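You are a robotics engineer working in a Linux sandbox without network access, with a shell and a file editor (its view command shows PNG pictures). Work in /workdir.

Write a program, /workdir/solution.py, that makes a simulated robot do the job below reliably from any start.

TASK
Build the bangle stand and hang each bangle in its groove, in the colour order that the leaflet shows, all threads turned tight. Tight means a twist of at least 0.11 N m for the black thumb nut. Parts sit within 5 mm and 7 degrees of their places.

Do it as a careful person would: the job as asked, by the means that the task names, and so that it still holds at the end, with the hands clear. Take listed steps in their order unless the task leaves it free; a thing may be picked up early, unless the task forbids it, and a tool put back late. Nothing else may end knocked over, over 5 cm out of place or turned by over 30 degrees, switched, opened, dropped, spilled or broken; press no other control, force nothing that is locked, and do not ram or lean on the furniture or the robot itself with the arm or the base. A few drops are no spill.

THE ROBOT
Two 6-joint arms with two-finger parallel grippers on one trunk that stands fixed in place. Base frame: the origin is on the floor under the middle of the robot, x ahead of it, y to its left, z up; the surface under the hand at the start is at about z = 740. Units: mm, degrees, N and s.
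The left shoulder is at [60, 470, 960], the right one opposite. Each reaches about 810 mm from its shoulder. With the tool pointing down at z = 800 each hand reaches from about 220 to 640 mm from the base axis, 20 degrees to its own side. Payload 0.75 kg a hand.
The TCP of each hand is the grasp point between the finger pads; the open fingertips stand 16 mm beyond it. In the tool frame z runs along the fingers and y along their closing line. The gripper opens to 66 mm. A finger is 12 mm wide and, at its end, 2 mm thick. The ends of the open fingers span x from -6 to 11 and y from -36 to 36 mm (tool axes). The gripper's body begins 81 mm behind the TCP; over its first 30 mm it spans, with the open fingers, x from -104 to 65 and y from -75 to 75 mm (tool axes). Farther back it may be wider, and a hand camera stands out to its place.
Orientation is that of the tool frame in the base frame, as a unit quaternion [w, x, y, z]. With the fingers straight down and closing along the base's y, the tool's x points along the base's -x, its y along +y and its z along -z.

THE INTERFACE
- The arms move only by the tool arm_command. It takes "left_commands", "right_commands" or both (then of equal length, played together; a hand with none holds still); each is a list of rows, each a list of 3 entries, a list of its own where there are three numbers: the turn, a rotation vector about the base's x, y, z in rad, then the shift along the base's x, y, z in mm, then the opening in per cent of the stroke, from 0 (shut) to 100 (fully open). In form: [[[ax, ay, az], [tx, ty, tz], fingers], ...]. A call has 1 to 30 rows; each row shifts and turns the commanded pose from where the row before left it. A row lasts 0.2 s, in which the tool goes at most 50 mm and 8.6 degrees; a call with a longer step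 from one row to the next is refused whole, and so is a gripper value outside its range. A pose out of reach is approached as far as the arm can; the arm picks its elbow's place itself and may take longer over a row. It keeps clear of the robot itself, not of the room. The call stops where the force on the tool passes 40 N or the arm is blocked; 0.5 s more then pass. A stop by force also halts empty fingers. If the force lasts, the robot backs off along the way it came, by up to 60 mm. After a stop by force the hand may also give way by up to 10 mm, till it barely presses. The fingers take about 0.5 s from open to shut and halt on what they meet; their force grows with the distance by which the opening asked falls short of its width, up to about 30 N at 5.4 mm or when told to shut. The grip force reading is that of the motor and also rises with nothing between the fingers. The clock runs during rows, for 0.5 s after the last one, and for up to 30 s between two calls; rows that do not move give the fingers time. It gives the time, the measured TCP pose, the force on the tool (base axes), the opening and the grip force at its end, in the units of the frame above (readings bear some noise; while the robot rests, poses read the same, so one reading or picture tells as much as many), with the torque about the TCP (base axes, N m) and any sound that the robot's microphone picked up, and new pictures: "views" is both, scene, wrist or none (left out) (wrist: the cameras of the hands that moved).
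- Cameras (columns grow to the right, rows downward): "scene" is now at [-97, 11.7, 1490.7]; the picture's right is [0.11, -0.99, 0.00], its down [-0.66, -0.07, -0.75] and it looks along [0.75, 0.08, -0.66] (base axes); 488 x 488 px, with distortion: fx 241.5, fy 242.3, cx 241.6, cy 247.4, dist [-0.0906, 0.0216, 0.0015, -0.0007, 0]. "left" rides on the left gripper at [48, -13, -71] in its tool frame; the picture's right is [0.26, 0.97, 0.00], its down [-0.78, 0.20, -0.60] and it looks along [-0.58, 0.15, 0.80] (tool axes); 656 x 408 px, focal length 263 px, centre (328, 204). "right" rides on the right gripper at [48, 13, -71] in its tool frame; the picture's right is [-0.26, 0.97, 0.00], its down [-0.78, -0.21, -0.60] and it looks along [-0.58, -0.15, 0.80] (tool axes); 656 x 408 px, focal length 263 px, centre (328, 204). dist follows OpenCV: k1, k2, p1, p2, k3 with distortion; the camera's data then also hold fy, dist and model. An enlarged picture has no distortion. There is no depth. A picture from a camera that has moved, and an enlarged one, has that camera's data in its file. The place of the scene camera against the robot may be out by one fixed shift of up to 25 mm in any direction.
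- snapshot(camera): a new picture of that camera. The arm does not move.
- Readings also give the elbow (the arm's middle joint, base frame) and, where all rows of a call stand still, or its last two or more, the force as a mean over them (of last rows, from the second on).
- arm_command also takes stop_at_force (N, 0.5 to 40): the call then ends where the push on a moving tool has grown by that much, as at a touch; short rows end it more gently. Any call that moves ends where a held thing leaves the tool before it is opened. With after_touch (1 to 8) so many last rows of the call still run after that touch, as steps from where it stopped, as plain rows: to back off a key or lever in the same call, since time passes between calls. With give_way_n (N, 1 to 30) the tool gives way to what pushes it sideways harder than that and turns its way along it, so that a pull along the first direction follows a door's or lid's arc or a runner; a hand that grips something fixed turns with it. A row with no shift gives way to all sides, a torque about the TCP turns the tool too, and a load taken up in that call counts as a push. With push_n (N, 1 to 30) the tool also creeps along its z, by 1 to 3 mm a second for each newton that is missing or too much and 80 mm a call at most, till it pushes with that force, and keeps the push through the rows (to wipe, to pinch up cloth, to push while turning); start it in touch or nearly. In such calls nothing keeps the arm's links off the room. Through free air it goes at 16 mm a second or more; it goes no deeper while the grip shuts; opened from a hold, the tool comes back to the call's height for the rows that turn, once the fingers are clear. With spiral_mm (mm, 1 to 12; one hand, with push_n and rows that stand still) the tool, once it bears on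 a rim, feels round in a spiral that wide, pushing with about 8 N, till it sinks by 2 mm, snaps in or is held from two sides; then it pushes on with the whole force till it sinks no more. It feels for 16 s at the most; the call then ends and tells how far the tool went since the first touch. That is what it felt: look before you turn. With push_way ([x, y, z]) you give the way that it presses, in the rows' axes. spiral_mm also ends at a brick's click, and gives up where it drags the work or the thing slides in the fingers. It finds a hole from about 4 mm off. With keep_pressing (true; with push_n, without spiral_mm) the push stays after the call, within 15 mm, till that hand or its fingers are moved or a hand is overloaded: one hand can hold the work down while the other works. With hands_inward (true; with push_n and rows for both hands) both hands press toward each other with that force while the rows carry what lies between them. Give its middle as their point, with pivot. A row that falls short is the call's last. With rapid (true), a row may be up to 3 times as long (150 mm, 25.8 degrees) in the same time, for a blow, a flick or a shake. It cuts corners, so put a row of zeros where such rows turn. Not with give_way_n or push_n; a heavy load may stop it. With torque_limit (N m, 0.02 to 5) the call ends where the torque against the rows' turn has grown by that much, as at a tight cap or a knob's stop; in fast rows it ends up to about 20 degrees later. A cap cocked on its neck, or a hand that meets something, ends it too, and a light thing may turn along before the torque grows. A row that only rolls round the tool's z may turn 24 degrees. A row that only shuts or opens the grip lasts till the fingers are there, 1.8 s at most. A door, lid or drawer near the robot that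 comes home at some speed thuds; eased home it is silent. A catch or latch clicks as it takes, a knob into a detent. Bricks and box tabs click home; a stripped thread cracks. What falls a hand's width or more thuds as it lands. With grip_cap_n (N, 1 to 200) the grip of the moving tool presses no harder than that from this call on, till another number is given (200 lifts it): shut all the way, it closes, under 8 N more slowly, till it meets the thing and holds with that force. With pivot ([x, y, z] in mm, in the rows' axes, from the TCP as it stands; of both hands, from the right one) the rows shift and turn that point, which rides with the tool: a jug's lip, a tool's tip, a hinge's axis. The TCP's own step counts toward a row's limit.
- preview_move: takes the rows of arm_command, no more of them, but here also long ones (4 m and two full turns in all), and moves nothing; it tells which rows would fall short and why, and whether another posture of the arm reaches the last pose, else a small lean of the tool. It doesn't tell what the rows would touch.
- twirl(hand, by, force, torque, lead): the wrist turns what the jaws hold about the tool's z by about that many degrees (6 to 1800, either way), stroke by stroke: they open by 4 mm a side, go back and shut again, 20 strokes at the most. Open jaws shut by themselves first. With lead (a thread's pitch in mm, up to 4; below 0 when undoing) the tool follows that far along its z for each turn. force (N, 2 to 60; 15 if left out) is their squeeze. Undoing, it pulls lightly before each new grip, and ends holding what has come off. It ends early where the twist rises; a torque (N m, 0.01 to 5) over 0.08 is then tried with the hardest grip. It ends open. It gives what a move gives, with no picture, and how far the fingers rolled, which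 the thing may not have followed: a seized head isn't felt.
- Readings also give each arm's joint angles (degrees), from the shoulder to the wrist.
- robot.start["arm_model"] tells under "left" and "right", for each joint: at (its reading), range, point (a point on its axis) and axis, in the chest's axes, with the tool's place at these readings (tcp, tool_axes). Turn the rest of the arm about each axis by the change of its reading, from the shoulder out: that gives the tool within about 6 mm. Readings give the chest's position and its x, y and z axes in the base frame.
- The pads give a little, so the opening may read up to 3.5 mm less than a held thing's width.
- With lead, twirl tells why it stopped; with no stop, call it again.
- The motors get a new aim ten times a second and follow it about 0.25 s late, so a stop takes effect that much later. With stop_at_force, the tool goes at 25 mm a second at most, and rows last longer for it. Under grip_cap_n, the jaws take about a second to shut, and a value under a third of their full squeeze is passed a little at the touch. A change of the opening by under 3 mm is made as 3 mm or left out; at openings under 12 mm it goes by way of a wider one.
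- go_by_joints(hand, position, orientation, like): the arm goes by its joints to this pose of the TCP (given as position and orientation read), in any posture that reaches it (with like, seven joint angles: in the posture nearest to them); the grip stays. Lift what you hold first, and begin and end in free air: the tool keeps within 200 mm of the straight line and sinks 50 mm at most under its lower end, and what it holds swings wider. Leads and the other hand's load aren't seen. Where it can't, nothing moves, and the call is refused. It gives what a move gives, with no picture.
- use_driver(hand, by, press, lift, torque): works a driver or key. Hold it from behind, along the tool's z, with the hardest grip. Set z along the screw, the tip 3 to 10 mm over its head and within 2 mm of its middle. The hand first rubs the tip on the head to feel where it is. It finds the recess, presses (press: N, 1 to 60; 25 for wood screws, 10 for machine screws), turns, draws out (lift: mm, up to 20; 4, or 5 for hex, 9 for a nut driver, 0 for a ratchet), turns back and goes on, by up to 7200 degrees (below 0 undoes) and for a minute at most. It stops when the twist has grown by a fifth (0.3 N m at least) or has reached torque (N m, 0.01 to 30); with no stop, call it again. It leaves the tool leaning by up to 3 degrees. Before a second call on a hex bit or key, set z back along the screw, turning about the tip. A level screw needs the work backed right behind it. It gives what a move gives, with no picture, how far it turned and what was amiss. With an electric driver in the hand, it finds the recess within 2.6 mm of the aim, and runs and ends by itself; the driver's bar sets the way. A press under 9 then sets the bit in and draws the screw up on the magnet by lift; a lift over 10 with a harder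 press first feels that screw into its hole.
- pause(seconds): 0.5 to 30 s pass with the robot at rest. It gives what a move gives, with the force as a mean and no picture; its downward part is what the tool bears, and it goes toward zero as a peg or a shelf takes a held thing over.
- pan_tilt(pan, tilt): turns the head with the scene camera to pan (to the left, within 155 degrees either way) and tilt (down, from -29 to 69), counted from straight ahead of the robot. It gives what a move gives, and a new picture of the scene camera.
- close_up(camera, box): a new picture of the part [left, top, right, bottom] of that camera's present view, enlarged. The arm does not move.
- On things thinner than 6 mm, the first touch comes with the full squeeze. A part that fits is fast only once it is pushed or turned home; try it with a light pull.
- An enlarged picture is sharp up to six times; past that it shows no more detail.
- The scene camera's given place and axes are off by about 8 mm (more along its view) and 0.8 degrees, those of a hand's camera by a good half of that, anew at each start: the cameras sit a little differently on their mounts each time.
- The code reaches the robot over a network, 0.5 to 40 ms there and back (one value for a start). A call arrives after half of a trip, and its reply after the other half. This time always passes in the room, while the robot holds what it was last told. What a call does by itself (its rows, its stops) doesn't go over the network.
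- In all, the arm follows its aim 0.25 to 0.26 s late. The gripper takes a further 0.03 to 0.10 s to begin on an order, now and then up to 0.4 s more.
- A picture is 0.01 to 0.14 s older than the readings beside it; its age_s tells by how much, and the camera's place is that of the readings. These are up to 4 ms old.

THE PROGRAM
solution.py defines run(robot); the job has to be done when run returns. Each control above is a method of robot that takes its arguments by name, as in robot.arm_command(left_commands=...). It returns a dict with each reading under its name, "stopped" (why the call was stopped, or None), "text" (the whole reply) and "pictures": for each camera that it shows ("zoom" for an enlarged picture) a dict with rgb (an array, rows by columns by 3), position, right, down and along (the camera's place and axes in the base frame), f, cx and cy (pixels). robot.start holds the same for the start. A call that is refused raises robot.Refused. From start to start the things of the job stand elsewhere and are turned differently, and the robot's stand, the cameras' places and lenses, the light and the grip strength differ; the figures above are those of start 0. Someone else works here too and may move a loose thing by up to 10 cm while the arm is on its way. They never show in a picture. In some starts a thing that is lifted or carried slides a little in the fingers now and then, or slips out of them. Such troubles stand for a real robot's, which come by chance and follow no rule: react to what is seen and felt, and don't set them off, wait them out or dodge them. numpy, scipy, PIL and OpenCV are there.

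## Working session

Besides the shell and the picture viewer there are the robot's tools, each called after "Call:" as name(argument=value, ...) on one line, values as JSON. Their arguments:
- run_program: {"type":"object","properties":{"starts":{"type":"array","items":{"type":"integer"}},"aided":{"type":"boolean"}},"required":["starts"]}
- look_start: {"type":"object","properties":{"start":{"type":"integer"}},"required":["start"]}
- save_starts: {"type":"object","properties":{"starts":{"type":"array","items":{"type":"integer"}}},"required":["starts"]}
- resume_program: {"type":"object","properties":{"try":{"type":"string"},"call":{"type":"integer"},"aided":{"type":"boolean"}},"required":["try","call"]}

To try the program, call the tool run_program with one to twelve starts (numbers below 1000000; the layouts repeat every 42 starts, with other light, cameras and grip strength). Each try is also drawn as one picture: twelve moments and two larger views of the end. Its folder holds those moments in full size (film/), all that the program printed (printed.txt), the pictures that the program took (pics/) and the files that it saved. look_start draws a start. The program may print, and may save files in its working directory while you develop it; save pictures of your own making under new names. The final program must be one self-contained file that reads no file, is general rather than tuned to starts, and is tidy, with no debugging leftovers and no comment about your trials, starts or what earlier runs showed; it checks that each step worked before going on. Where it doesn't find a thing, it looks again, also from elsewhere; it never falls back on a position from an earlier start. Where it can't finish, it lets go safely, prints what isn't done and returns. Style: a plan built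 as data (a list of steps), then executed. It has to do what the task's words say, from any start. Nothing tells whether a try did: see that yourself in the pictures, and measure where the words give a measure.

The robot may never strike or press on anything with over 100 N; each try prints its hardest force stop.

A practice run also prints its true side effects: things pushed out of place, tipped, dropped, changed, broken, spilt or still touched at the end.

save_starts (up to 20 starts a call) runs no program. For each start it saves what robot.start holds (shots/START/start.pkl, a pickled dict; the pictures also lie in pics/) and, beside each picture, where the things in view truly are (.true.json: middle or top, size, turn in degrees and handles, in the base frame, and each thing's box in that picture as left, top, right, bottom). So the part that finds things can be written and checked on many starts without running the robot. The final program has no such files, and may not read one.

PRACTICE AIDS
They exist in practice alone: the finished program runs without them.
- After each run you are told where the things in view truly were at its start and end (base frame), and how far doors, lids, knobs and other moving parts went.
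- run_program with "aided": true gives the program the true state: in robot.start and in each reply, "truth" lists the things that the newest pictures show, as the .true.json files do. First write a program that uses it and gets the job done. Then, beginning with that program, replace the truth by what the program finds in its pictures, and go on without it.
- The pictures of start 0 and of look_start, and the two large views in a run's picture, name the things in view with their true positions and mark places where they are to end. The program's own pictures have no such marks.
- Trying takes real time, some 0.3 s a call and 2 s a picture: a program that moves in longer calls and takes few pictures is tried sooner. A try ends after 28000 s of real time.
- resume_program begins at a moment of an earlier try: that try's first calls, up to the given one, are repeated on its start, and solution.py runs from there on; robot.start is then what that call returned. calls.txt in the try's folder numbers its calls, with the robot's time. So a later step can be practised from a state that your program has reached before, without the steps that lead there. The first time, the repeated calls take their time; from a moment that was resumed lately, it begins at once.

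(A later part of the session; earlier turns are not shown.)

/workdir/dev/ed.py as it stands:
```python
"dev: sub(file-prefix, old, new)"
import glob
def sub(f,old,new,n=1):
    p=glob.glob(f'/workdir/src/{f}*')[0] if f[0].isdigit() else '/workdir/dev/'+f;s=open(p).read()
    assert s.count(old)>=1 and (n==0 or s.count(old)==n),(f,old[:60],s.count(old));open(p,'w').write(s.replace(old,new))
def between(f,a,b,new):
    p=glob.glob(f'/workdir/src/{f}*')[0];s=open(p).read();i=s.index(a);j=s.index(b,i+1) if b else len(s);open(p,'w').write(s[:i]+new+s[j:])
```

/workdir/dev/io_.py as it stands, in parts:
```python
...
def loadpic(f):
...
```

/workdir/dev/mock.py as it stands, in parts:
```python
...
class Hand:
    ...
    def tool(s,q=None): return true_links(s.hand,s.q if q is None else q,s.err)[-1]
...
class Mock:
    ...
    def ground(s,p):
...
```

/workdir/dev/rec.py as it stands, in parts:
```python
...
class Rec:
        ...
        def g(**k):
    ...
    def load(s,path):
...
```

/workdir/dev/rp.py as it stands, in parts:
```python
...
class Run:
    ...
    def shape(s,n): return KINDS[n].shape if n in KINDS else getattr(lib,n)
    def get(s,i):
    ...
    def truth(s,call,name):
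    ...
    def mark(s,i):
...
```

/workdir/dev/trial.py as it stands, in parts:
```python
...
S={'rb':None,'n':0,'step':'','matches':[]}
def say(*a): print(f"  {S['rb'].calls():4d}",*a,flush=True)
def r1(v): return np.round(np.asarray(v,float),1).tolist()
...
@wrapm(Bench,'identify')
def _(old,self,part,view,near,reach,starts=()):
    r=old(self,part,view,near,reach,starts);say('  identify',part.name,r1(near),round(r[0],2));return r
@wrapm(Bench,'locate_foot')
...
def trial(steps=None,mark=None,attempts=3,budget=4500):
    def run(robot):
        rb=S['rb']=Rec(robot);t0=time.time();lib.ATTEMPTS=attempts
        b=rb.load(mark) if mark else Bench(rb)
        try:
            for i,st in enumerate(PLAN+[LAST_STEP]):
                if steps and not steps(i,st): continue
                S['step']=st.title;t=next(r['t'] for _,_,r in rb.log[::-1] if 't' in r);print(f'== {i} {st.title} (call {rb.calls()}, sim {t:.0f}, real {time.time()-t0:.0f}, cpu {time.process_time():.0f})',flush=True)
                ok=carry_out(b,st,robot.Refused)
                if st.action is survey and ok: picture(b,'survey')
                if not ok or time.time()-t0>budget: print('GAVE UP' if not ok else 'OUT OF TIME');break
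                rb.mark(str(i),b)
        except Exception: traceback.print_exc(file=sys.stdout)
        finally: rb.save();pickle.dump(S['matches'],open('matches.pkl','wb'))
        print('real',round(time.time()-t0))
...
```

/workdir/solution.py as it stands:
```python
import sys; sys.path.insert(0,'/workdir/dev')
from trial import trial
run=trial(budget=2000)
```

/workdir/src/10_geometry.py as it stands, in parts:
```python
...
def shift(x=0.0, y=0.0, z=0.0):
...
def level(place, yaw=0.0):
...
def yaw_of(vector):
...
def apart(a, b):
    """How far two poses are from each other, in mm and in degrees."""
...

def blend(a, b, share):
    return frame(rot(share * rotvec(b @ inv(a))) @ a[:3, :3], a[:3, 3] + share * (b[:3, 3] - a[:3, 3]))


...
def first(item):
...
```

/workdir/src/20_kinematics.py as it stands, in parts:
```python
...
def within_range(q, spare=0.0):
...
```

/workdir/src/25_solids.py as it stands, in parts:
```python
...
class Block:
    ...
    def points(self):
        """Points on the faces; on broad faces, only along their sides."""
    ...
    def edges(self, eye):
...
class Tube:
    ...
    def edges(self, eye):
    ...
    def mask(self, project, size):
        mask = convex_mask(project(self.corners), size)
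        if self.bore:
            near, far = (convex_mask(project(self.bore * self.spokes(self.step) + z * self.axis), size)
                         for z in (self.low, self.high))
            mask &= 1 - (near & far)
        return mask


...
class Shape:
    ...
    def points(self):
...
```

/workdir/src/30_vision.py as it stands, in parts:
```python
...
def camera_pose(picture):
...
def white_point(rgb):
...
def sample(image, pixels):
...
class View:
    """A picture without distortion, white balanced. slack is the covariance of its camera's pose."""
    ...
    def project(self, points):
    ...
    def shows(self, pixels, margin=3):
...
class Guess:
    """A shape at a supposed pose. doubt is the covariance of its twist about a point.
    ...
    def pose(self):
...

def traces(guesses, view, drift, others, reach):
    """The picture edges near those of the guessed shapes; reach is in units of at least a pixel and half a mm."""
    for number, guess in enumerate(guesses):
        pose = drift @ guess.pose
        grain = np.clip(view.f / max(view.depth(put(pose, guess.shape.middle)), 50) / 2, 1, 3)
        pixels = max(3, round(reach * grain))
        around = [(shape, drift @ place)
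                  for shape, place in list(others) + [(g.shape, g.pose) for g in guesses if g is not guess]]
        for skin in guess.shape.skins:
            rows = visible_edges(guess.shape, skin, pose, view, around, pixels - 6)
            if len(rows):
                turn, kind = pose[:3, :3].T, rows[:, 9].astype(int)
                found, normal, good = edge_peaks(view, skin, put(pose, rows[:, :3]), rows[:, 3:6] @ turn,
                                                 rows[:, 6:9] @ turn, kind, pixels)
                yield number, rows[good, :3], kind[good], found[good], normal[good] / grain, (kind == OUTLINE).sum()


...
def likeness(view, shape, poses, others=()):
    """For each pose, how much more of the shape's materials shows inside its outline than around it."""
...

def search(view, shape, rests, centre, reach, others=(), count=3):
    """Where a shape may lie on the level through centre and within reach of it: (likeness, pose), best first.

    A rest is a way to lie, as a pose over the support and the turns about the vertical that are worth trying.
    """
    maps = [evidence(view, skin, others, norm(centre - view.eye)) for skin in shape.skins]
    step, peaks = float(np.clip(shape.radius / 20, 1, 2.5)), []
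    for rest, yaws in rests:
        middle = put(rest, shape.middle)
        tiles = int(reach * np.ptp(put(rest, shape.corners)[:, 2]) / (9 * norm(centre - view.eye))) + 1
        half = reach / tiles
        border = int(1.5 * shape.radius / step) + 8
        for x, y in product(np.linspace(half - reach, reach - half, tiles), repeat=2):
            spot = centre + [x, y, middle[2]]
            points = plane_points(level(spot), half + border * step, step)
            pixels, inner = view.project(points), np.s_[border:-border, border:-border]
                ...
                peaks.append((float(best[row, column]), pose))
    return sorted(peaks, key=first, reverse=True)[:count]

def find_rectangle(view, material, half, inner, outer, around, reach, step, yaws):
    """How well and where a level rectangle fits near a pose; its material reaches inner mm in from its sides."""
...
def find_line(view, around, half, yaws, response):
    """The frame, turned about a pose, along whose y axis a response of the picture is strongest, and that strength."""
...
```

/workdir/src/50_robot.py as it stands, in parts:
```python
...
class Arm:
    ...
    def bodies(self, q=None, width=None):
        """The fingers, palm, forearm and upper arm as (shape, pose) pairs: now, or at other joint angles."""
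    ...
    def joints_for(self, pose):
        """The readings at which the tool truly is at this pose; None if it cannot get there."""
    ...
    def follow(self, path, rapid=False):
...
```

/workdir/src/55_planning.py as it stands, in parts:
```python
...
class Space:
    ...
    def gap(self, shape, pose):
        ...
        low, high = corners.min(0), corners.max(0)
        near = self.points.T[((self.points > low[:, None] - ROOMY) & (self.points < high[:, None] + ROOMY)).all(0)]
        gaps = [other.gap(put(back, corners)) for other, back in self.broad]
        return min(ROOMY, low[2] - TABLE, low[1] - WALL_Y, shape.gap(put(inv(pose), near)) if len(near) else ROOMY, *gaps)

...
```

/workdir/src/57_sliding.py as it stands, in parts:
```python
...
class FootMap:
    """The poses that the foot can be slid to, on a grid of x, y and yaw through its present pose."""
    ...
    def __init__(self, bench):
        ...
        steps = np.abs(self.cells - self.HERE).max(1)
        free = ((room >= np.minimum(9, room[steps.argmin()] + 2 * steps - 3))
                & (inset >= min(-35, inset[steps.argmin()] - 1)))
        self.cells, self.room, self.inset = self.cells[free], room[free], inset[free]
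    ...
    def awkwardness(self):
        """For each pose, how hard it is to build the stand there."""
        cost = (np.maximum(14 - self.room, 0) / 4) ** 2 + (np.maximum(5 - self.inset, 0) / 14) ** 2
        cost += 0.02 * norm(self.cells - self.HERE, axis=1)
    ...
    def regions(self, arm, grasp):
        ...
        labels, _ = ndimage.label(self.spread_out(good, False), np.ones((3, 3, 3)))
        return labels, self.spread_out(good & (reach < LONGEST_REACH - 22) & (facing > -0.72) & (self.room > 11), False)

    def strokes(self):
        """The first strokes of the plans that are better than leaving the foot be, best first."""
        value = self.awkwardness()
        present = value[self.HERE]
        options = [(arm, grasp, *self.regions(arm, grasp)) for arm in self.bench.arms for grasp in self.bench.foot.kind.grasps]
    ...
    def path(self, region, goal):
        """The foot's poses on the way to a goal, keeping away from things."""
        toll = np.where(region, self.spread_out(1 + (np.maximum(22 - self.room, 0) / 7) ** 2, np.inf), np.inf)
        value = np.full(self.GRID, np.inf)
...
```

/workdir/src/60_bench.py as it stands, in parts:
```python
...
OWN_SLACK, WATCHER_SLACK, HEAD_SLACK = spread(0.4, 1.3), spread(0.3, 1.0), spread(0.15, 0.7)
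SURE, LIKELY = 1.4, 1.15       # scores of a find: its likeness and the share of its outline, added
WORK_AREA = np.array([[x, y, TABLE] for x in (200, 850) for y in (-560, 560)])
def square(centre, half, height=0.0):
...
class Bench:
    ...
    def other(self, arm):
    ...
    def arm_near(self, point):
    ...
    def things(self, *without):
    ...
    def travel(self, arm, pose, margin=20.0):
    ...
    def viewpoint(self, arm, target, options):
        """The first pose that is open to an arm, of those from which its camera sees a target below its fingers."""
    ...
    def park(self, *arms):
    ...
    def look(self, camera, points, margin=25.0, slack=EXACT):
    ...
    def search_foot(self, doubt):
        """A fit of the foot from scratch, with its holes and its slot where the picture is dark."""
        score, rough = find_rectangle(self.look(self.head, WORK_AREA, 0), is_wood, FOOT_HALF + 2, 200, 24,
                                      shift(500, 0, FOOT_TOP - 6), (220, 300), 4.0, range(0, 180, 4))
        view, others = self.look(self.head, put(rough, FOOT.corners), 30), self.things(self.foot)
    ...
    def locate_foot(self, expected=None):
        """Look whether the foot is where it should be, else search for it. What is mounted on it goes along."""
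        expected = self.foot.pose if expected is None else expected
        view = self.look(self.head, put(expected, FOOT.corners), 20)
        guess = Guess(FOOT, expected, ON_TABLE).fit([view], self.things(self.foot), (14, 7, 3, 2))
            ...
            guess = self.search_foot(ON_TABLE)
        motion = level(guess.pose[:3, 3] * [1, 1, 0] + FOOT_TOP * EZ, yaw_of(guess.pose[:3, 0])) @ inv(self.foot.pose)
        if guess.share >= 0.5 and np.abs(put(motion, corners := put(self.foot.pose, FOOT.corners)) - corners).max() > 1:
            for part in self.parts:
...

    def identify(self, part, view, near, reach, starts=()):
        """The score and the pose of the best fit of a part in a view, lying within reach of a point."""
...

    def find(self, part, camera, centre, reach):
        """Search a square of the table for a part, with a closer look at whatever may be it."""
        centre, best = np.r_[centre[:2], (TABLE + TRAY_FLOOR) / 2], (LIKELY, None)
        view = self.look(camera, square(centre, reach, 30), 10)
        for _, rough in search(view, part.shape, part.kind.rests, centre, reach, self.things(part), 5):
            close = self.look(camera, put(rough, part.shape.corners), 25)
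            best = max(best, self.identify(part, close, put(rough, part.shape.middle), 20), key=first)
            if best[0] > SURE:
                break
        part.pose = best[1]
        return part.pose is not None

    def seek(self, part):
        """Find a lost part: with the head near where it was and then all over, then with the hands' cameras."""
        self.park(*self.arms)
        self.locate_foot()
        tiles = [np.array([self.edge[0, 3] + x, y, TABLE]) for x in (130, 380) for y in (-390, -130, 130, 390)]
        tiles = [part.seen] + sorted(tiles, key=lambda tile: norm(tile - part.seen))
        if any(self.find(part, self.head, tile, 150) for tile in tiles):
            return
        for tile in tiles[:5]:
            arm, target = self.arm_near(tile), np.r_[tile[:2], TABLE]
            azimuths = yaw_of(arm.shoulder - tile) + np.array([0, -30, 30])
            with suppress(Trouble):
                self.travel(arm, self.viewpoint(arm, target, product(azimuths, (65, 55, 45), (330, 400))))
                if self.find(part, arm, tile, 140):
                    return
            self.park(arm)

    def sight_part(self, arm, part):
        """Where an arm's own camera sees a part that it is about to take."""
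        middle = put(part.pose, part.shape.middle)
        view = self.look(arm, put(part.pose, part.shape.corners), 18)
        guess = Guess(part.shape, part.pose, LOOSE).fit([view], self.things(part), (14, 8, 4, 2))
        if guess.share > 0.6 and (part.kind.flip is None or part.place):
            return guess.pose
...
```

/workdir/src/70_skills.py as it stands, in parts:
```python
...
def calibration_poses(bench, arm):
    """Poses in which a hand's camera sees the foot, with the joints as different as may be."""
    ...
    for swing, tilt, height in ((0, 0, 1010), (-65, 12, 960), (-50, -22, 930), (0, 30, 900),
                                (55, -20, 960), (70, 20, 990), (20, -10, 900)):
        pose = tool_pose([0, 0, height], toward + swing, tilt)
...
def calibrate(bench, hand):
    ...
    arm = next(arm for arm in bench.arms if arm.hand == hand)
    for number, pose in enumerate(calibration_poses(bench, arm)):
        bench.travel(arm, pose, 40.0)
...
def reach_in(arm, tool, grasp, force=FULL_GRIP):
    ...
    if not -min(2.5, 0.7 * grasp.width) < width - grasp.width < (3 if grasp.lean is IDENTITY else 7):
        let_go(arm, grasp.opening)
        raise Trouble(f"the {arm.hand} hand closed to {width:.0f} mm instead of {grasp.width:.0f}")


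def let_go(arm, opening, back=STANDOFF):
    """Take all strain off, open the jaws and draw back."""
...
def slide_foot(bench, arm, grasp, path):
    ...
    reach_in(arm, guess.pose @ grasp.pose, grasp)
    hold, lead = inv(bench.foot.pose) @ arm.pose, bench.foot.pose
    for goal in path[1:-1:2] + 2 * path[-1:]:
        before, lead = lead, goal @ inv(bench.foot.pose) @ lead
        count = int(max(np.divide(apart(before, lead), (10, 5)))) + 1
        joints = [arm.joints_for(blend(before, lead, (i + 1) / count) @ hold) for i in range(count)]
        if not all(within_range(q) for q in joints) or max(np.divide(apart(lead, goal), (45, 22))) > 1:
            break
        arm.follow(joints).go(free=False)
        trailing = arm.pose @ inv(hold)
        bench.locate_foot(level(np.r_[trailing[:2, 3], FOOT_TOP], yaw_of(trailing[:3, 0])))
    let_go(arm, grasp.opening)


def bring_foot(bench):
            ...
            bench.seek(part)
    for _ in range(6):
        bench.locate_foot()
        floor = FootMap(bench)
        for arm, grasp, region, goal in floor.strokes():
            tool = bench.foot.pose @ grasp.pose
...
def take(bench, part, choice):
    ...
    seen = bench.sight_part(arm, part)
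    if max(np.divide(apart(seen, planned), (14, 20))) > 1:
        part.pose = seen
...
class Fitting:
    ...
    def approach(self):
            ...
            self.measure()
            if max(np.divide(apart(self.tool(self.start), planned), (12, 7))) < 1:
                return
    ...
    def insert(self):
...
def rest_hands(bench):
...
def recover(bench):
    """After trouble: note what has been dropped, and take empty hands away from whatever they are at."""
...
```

```bash
cd /workdir/dev; python - <<'EOF'
from ed import *
# sliding
sub('57','''        free = ((room >= np.minimum(9, room[steps.argmin()] + 2 * steps - 3))
                & (inset >= min(-35, inset[steps.argmin()] - 1)))''','''        free = ((room >= np.minimum(11, room[steps.argmin()] + 2 * steps - 3))
                & (inset >= min(-12, inset[steps.argmin()] - 1)))''')
sub('57','cost = (np.maximum(14 - self.room, 0) / 4) ** 2 + (np.maximum(5 - self.inset, 0) / 14) ** 2','cost = (np.maximum(22 - self.room, 0) / 8) ** 2 + (np.maximum(8 - self.inset, 0) / 12) ** 2')
sub('57','(self.room > 11)','(self.room > 13)')
sub('57','''    def strokes(self):
        """The first strokes of the plans that are better than leaving the foot be, best first."""
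        value = self.awkwardness()
        present = value[self.HERE]''','''    def strokes(self, gain):
        """The first strokes of the plans that gain at least this much over leaving the foot be, best first."""
        value = self.awkwardness()
        present = value[self.HERE] - gain''')
sub('57','np.maximum(22 - self.room, 0) / 7','np.maximum(30 - self.room, 0) / 8')
sub('70','''    for _ in range(6):
        bench.locate_foot()
        floor = FootMap(bench)
        for arm, grasp, region, goal in floor.strokes():''','''    for done in range(6):
        bench.locate_foot()
        floor = FootMap(bench)
        for arm, grasp, region, goal in floor.strokes(0.7 * done ** 2):''')
between('70','    hold, lead = inv(bench.foot.pose) @ arm.pose','    let_go(arm, grasp.opening)\n\n\ndef bring','''    hold, lead = inv(bench.foot.pose) @ arm.pose, bench.foot.pose
    for goal in path[1:-1:2] + 5 * path[-1:]:
        before, lead, grip = lead, goal @ inv(bench.foot.pose) @ lead, inv(arm.pose) @ bench.foot.pose
        count = int(max(np.divide(apart(before, lead), (10, 5)))) + 1
        joints = [arm.joints_for(blend(before, lead, (i + 1) / count) @ hold) for i in range(count)]
        if not all(within_range(q) for q in joints) or not near(lead, goal, 50, 25):
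            break
        trailing = arm.follow(joints).go(free=False).pose @ grip
        bench.locate_foot(level(np.r_[trailing[:2, 3], FOOT_TOP], yaw_of(trailing[:3, 0])))
        if near(bench.foot.pose, path[-1], 4, 2):
            break
''')
sub('10','''def blend(a, b, share):''','''def near(a, b, distance, angle):
    return (np.less(apart(a, b), (distance, angle))).all()


def blend(a, b, share):''')
sub('70','if max(np.divide(apart(seen, planned), (14, 20))) > 1:','if not near(seen, planned, 14, 20):')
sub('70','if max(np.divide(apart(self.tool(self.start), planned), (12, 7))) < 1:','if near(self.tool(self.start), planned, 12, 7):')
sub('55','''        near = self.points.T[''','''        close = self.points.T[''')
sub('55','shape.gap(put(inv(pose), near)) if len(near) else ROOMY','shape.gap(put(inv(pose), close)) if len(close) else ROOMY')
sub('25','''            near, far = (convex_mask''','''            front, back = (convex_mask''');sub('25','''                         for z in (self.low, self.high))
            mask &= 1 - (near & far)''','''                           for z in (self.low, self.high))
            mask &= 1 - (front & back)''')
# foot search
sub('60','''        score, rough = find_rectangle(self.look(self.head, WORK_AREA, 0), is_wood, FOOT_HALF + 2, 200, 24,
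                                      shift(500, 0, FOOT_TOP - 6), (220, 300), 4.0, range(0, 180, 4))''','''        middle = shift(500 if self.edge is None else self.edge[0, 3] + 270, 0, FOOT_TOP - 6)
        score, rough = find_rectangle(self.look(self.head, WORK_AREA, 0), is_wood, FOOT_HALF + 2, 200, 24,
                                      middle, (220, 300), 4.0, range(0, 180, 4))''')
between('60','        view = self.look(self.head, put(expected, FOOT.corners), 20)','        motion = level(guess','''        view, others = self.look(self.head, put(expected, FOOT.corners), 20), self.things(self.foot)
        if view.shows(view.project(put(expected, FOOT.points))).mean() < 0.3:
            return
        starts = [expected @ level([x, y, 0], yaw) for yaw, x, y in product((0, -7, 7), (0, -14, 14), (0, -14, 14))]
        guess = best_fit((Guess(FOOT, start, ON_TABLE).fit([view], others, (14, 10, 5, 2)) for start in starts), 0.6)
        if guess.share < 0.45:
            guess = self.search_foot(ON_TABLE)
''')
sub('60','''        if guess.share >= 0.5 and np.abs(put(motion, corners := put(self.foot.pose, FOOT.corners)) - corners).max() > 1:''','''        if not near(motion @ self.foot.pose, self.foot.pose, 0.8, 0.4):''')
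sub('30','''def traces(''','''def best_fit(guesses, enough):
    """The first guess that has this share of its outline, else the one with most edge points."""
    tried = []
    for guess in guesses:
        if guess.share >= enough:
            return guess
        tried.append(guess)
    return max(tried, key=lambda guess: guess.count)


def traces(''')
# identify
between('60','    def identify(self','    def find(self','''    def identify(self, part, view, spot, reach, starts=()):
        """The score and the pose of the best fit of a part in a view, lying within reach of a spot."""
        others, kind = self.things(part), part.kind
        centre = np.r_[spot[:2], self.ground(spot)]
        starts = list(starts) + [pose for _, pose in search(view, part.shape, kind.rests, centre, reach, others)]
        starts += [pose @ kind.flip for pose in starts if kind.flip is not None]
        guesses = [Guess(part.shape, pose, LOOSE).fit([view], others, (8, 4, 2)) for pose in starts]
        guesses = [guess for guess in guesses if guess.count > 12 and self.vacant(part, guess.pose)]
        if not guesses:
            return 0.0, None
        counts = np.array([guess.count for guess in guesses])
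        scores = likeness(view, part.shape, [guess.pose for guess in guesses], others) + [g.share for g in guesses]
        best = (scores + 0.3 * counts / counts.max() + [hollowness(view, g.shape, g.pose) for g in guesses]).argmax()
        return scores[best], guesses[best].pose

    def vacant(self, part, pose):
        """Whether a part at this pose would have its middle clear of all other parts."""
        middle = put(pose, [part.shape.middle])
        return all(other.shape.gap(put(inv(other.pose), middle)) > 2 for other in self.parts
                   if other is not part and other.pose is not None and other.place != part.place or False)

''')
sub('60','''        return all(other.shape.gap(put(inv(other.pose), middle)) > 2 for other in self.parts
                   if other is not part and other.pose is not None and other.place != part.place or False)''','''        return all(shape.gap(put(inv(place), middle)) > 2 for shape, place in self.things(part)[len(self.fixtures):]
                   if not part.place)''')
sub('30','''def search(view''','''def hollowness(view, shape, pose):
    """Above zero if the picture is dark where the shape has a hole, and below if it is not."""
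    marks = shape.skins[0].marks
    lips = marks(put(inv(pose), view.eye))[:, :3] if marks else []
    if not len(lips):
        return 0.0
    middle = lips.mean(0)
    inside, around = (np.median(sample(view.image, view.project(put(pose, middle + size * (lips - middle)))))
                      for size in (0.5, 2.0))
    return 0.75 - min(inside / max(around, 1), 1)


def search(view''')
sub('30','''    return sorted(peaks, key=first, reverse=True)[:count]''','''    return sorted(peaks, key=first, reverse=True)[:count]''')
between('60','    def find(self','    def sight_part','''    def find(self, part, camera, centre, reach):
        """Search a square of the table for a part, with a closer look at whatever may be it."""
        centre, best, spots = np.r_[centre[:2], (TABLE + TRAY_FLOOR) / 2], (LIKELY, None), []
        view = self.look(camera, square(centre, reach, 30), 10)
        for _, rough in search(view, part.shape, part.kind.rests, centre, reach, self.things(part), 6):
            spot = put(rough, part.shape.middle)
            if best[0] < SURE and self.vacant(part, rough) and all(norm(spot - seen) > 12 for seen in spots):
                close = self.look(camera, put(rough, part.shape.corners), 25)
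                best = max(best, self.identify(part, close, spot, 20), key=first)
                spots.append(spot)
        part.pose = best[1]
        return part.pose is not None

    def find_from_above(self, part, centre):
        arm, target = self.arm_near(centre), np.r_[centre[:2], TABLE]
        azimuths = yaw_of(arm.shoulder - centre) + np.array([0, -30, 30])
        with suppress(Trouble):
            self.travel(arm, self.viewpoint(arm, target, product(azimuths, (75, 65, 55, 45), (330, 400))))
            if self.find(part, arm, centre, 140):
                return True
        self.park(arm)
        return False

    def seek(self, part):
        """Find a lost part, with the head and with the hands' cameras: near where it was, then all over."""
        self.park(*self.arms)
        self.locate_foot()
        tiles = [np.array([self.edge[0, 3] + x, y, TABLE]) for x in (130, 380) for y in (-390, -130, 130, 390)]
        tiles.sort(key=lambda tile: norm(tile - part.seen))
        for spots in ([part.seen], tiles):
            if (any(self.find(part, self.head, spot, 150) for spot in spots)
                    or any(self.find_from_above(part, spot) for spot in spots[:4])):
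                return

''')
sub('60','SURE, LIKELY = 1.4, 1.15 ','SURE, LIKELY = 1.28, 1.15')
sub('60','(14, 8, 4, 2))\n        if guess.share > 0.6','(16, 12, 6, 3, 2))\n        if guess.share > 0.6')
sub('trial.py',"def _(old,self,part,view,near,reach,starts=()):\n    r=old(self,part,view,near,reach,starts);say('  identify',part.name,r1(near),round(r[0],2));return r","def _(old,self,part,view,spot,reach,starts=()):\n    r=old(self,part,view,spot,reach,starts);say('  identify',part.name,r1(spot),round(r[0],2));return r")
EOF
grep -n "near\b" ../src/*.py | grep -v "near(" | grep -v '"""' | head; cat t_mock.py; sed -n 1,60p mock.py | cut -c1-220
```

```text
import os;os.environ['OMP_NUM_THREADS']=os.environ['OPENBLAS_NUM_THREADS']='1'
from mock import *
import sys,traceback
cv2.setNumThreads(1)
V='-v' in sys.argv;TR=float(os.environ.get('TR',0));STOP=os.environ.get('STOP')
for seed in [int(a) for a in sys.argv[1:] if a.isdigit()]:
    m=Mock(seed,TR,V);b=Bench(m);t0=time.process_time();ok=True
    try:
        for st in PLAN+[LAST_STEP]:
            m.step=st.title.replace('put the ','put ').replace(' in its place','');t,c,p,mt=m.t,time.process_time(),m.pics,m.mock_time
            ok=carry_out(b,st,Refused)
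            if V: print(f'{m.step}: {m.t-t:.0f}s cpu {time.process_time()-c-(m.mock_time-mt):.1f} pics {m.pics-p}',flush=True)
            if not ok or (STOP and STOP in st.title): break
    except Exception: traceback.print_exc();ok=False
    F=m.foot.pose;bad=m.verdict()
    print(seed,'OK' if not bad else 'BAD '+m.step+' %d'%len(bad),f'foot {F[:2,3].round()} {yaw_of(F[:3,0]):.0f} edge {m.edge:.0f} t {m.t:.0f} cpu {time.process_time()-t0-m.mock_time:.0f} calls {m.calls} pics {m.pics}',flush=True)
    if not V:
        for n in m.notes[:12]: print('    ',n)
    if not ok: cv2.imwrite(f'/tmp/fail{seed}.png',m.picture('scene',[120,150,400,430])['rgb'][...,::-1])
"dev: a kinematic stand-in for the robot, with a ray-cast renderer"
from lib import *
import lib,time,json,pickle
COL={'red':(190,40,40),'orange':(225,110,25),'yellow':(215,180,30),'green':(60,140,55),'teal':(30,135,135),'blue':(45,85,190),'purple':(120,55,160),'pink':(225,110,160),'white':(225,225,222),'black':(32,32,34)}
WOOD=(200,155,105)
def colour_of(skin,name):
    m=skin.material
    if 'bangle' in name: return COL[name.split()[0]]
    return {is_wood:WOOD,is_black:(34,34,36),is_steel:(170,172,176),is_cream:(225,215,190),is_velvet:(84,72,92)}[m]
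LIGHT=unit([-.35,.3,.9])
def hit(solid,o,d):
    if isinstance(solid,Block):
        dn=d@solid.normals.T;dn=np.where(np.abs(dn)<1e-9,1e-9,dn);t=(solid.limits-solid.normals@o)/dn
        e=np.where(dn<0,t,-1e9);k=e.argmax(1);t0=e.max(1);t1=np.where(dn>0,t,1e9).min(1)
        return np.where((t1>t0)&(t0>1),t0,np.inf),solid.normals[k]
    ax=solid.axis;of,df=solid.flat(o),solid.flat(d);a=np.maximum((df**2).sum(1),1e-12);b=df@of;da=d@ax;da=np.where(np.abs(da)<1e-9,1e-9,da);oa=o@ax
    T=np.full(len(d),np.inf);N=np.zeros_like(d)
    for r,sg in((solid.radius,-1),(solid.bore,1)):
        if r:
            disc=b*b-a*(of@of-r*r);t=(-b+sg*np.sqrt(np.maximum(disc,0)))/a;z=oa+t*da
            ok=(disc>0)&(z>solid.low)&(z<solid.high)&(t>1)&(t<T);T[ok]=t[ok];N[ok]=-sg*(of+df[ok]*t[ok,None])/r
    for z,sg in((solid.low,-1),(solid.high,1)):
        t=(z-oa)/da;rr=norm(of+df*t[:,None],axis=1);ok=(rr<solid.radius)&(rr>=solid.bore)&(t>1)&(t<T);T[ok]=t[ok];N[ok]=sg*ax
    return T,N
class Body:
    def __init__(s,name,pose): s.name,s.pose,s.kind,s.shape,s.on=name,pose,KINDS[name],KINDS[name].shape,None;s.turns=0.
class Hand:
    def __init__(s,hand,rng):
        s.hand=hand;s.err=rng.normal(size=25)*ERROR_SD*.7;s.err[14:19]*=.6;s.err[6:9]=np.clip(s.err[6:9],-12,12);s.err[11:14]*=.3
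        s.mount=frame(np.array([[.26*-SIDE[hand],.97,0],[-.78,.2*-SIDE[hand],-.6],[-.58,.15*-SIDE[hand],.8]]).T,[47.8,12.8*SIDE[hand],-70.7])
        u,_,v=np.linalg.svd(s.mount[:3,:3]);s.mount[:3,:3]=u@v
        s.q=solve_joints(hand,tool_pose([360,100,1030] if hand=='left' else [390,-270,1010]));s.cmd=links(hand,s.q+SAG*gravity_torque(hand,s.q))[-1]
        s.width=66.;s.load=None;s.mz=0.;s.inside=None;s.stick=STICK*rng.uniform(.85,1.15,6);s.rel=None
    def tool(s,q=None): return true_links(s.hand,s.q if q is None else q,s.err)[-1]
    def ik(s,T):
        r=links(s.hand,s.q)[-1];q=s.q
        for _ in range(4):
            r=r@inv(s.tool(q))@T;q2=solve_joints(s.hand,r)
            if q2 is None: return q
            q=q2
        return q
class Refused(Exception): pass
class Mock:
    Refused=Refused
    def __init__(s,seed,trouble=0.,verbose=False):
        s.rng=rng=np.random.default_rng(seed);s.seed=seed;s.t=0;s.calls=0;s.pics=0;s.notes=[];s.trouble=trouble;s.verbose=verbose;s.mock_time=0;s.step=''
        T=truth(seed);get=lambda n:[t for t in T if t['name']==n]
        f=get('bangle stand foot')[0];s.foot=Body('foot',level([*f['centre'][:2],FOOT_TOP],f['yaw']+90));s.bodies=[s.foot]
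        tr=[]
        for n,off in(('tall post',-102),('red bangle',-11)):
            t=get(n)[0];tr.append(level([*t['centre'][:2],TRAY_FLOOR],t['yaw']+90)@shift(off))
        s.trays=L,R=tr;s.edge=min((L+R)[0,3]/2-225,f['centre'][0]-150)
        for n,sl in zip(('short','tall','middling'),POST_SLOTS): s.bodies.append(Body(n+' post',L@sl))
        for n in('long','short'):
            for t in get(n+' velvet roll'): s.bodies.append(Body(n+' roll',level(t['centre'],t['yaw']+90)));s.edge=min(s.edge,put(s.bodies[-1].pose,s.bodies[-1].shape.corners)[:,0].min()-12)
        for c,sl in zip('purple green red black blue yellow white teal pink orange'.split(),RACK_SLOTS): s.bodies.append(Body(c+' bangle',R@sl@turned(x=3)))
        s.bodies.append(Body('sign',R@SIGN_SLOTS[0]))
        s.leaf=level([R[0,3]+225+rng.uniform(0,30),R[1,3]+rng.uniform(20,90),TABLE],rng.uniform(0,12))
        s.fix=[(TRAY,L),(POST_HOLDER,L),(TRAY,R),(RACK,R),(SIGN_HOLDER,R),(LEAFLET,s.leaf)]
        for i in range(3): b=Body('nut',None);s.drop(b,R[:3,3],175,[0]*2+[1]);s.bodies.append(b)
```

```bash
cd /workdir/dev; cat > /tmp/t5.py <<'EOF'
import sys;sys.path.insert(0,'/workdir/dev')
from rp import *
import json
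for n in (84,46,51,48):
    b=Run(f'028_start{n}').mark(2);T=truth(n);f=[t for t in T if 'foot' in t['name']][0];off=b.foot.pose[0,3]-f['centre'][0]
    print(n%42,'edge',b.edge[0,3]-off,yaw_of(b.edge[:3,0]))
E={}
for s in range(42):
    p=loadpic(glob.glob(f'/workdir/shots/{s}/pics/*scene*.png')[0]);K=np.array([[p['f'],0,p['cx']-.5],[0,p.get('fy',p['f']),p['cy']-.5],[0,0,1]]);K2=K.copy();K2[1,1]=K[0,0]
    p['rgb']=cv2.undistort(p['rgb'],K,np.array(p['dist']),None,K2);v=View(p,camera_pose(p),white_point(p['rgb']));T=truth(s);f=[t for t in T if 'foot' in t['name']][0]
    tr=[level([*t['centre'][:2],0],t['yaw']+90)@shift(o) for n,o in(('tall post',-102),('red bangle',-11)) for t in T if t['name']==n];mid=sum(tr)[0,3]/2
    _,e=find_line(v,shift(mid-220,0,TABLE),(80,300),range(-4,5),brightening)
    F=level([*f['centre'][:2],FOOT_TOP],f['yaw']+90);g=best_fit((Guess(FOOT,shift(x,y)@F,ON_TABLE).fit([v],(),(6,4,3)) for x in(0,-12,12,-24,24) for y in(0,-12,12)),.9)
    E[s]=round(float(e[0,3]-(g.pose[0,3]-F[0,3])));print(f'{s}:{E[s]}({E[s]-mid:.0f},{g.share:.1f})',end=' ')
json.dump(E,open('/workdir/dev/edges.json','w'))
EOF
python /tmp/t5.py
```

```text
0 edge 233.45065432079033 -1.0
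4 edge 281.1884557700791 0.0
9 edge 283.10754041951526 0.0
6 edge 382.44788903430424 0.0
0:230(-199,0.8) 1:227(-218,1.0) 2:235(-214,0.9) 3:279(-216,0.8) 4:282(-199,0.8) 5:226(-215,0.9) 6:365(-221,0.8) 7:328(-195,1.0) 8:224(-228,0.9) 9:278(-225,1.0) 10:279(-217,0.7) 11:333(-218,0.8) 12:325(-217,0.9) 13:228(-218,0.9) 14:331(-189,0.9) 15:326(-216,0.8) 16:219(-186,0.9) 17:287(-221,0.8) 18:214(-187,1.0) 19:228(-215,0.9) 20:284(-206,0.8) 21:277(-215,1.0) 22:329(-216,0.9) 23:235(-211,1.0) 24:280(-208,1.0) 25:230(-213,1.0) 26:283(-209,0.8) 27:329(-221,0.9) 28:214(-175,0.9) 29:326(-215,0.2) 30:225(-192,0.7) 31:328(-220,0.8) 32:212(-187,0.9) 33:278(-203,1.0) 34:273(-229,0.9) 35:333(-206,0.3) 36:328(-201,0.9) 37:226(-222,1.0) 38:284(-196,0.8) 39:230(-207,0.9) 40:222(-221,0.9) 41:231(-210,0.9) 
```

```bash
cd /workdir/dev; python - <<'EOF'
from ed import *
sub('mock.py',"s.edge=min((L+R)[0,3]/2-225,f['centre'][0]-150)","s.edge=30+50*round((json.load(open('/workdir/dev/edges.json'))[str(seed%42)]-27)/50)")
sub('mock.py',";s.edge=min(s.edge,put(s.bodies[-1].pose,s.bodies[-1].shape.corners)[:,0].min()-12)","")
sub('trial.py',"if not ok or time.time()-t0>budget: print('GAVE UP' if not ok else 'OUT OF TIME');break","""if not ok:
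                    print('GAVE UP');S['bad']=S.get('bad',0)+1
                    if S['bad']>2 or not(i==6 or i>=13): break
                    with suppress(Trouble): recover(b);rest_hands(b)
                if time.time()-t0>budget: print('OUT OF TIME');break""")
EOF
STOP=sign timeout 250 python t_mock.py 6 -v 2>&1 | tail -20 | cut -c1-200
```

```text
take the hands out of the view: 5s cpu 0.0 pics 0
find the foot: 0s cpu 0.2 pics 2
find the parts: 0s cpu 5.1 pics 18
calibrate the left arm: 16s cpu 1.0 pics 10
calibrate the right arm: 22s cpu 1.5 pics 16
set the foot where both arms reach it: 30s cpu 3.1 pics 18
put sign: 23s cpu 1.7 pics 17
6 BAD put sign 19 foot [475. -47.] 77 edge 380 t 96 cpu 12 calls 140 pics 84
```

```bash
cd /workdir/dev; python - <<'EOF'
from ed import *
sub('70','''                                (55, -20, 960), (70, 20, 990), (20, -10, 900)):''','''                                (55, -20, 960), (70, 20, 990), (20, -10, 900), (-25, 35, 1000),
                                (30, 35, 950), (-35, 25, 880), (10, 20, 1060)):''')
sub('70','enumerate(calibration_poses(bench, arm))','enumerate(islice(calibration_poses(bench, arm), 7))')
EOF
sed -i 's/budget=2000/budget=3000/' ../solution.py; (cp -r /workdir/src /tmp/src_a; timeout 3000 python t_mock.py 6 7 11 12 14 15 22 27 29 31 35 36 > /tmp/mock_a.txt 2>&1 &)
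```

```text
(no output)
```

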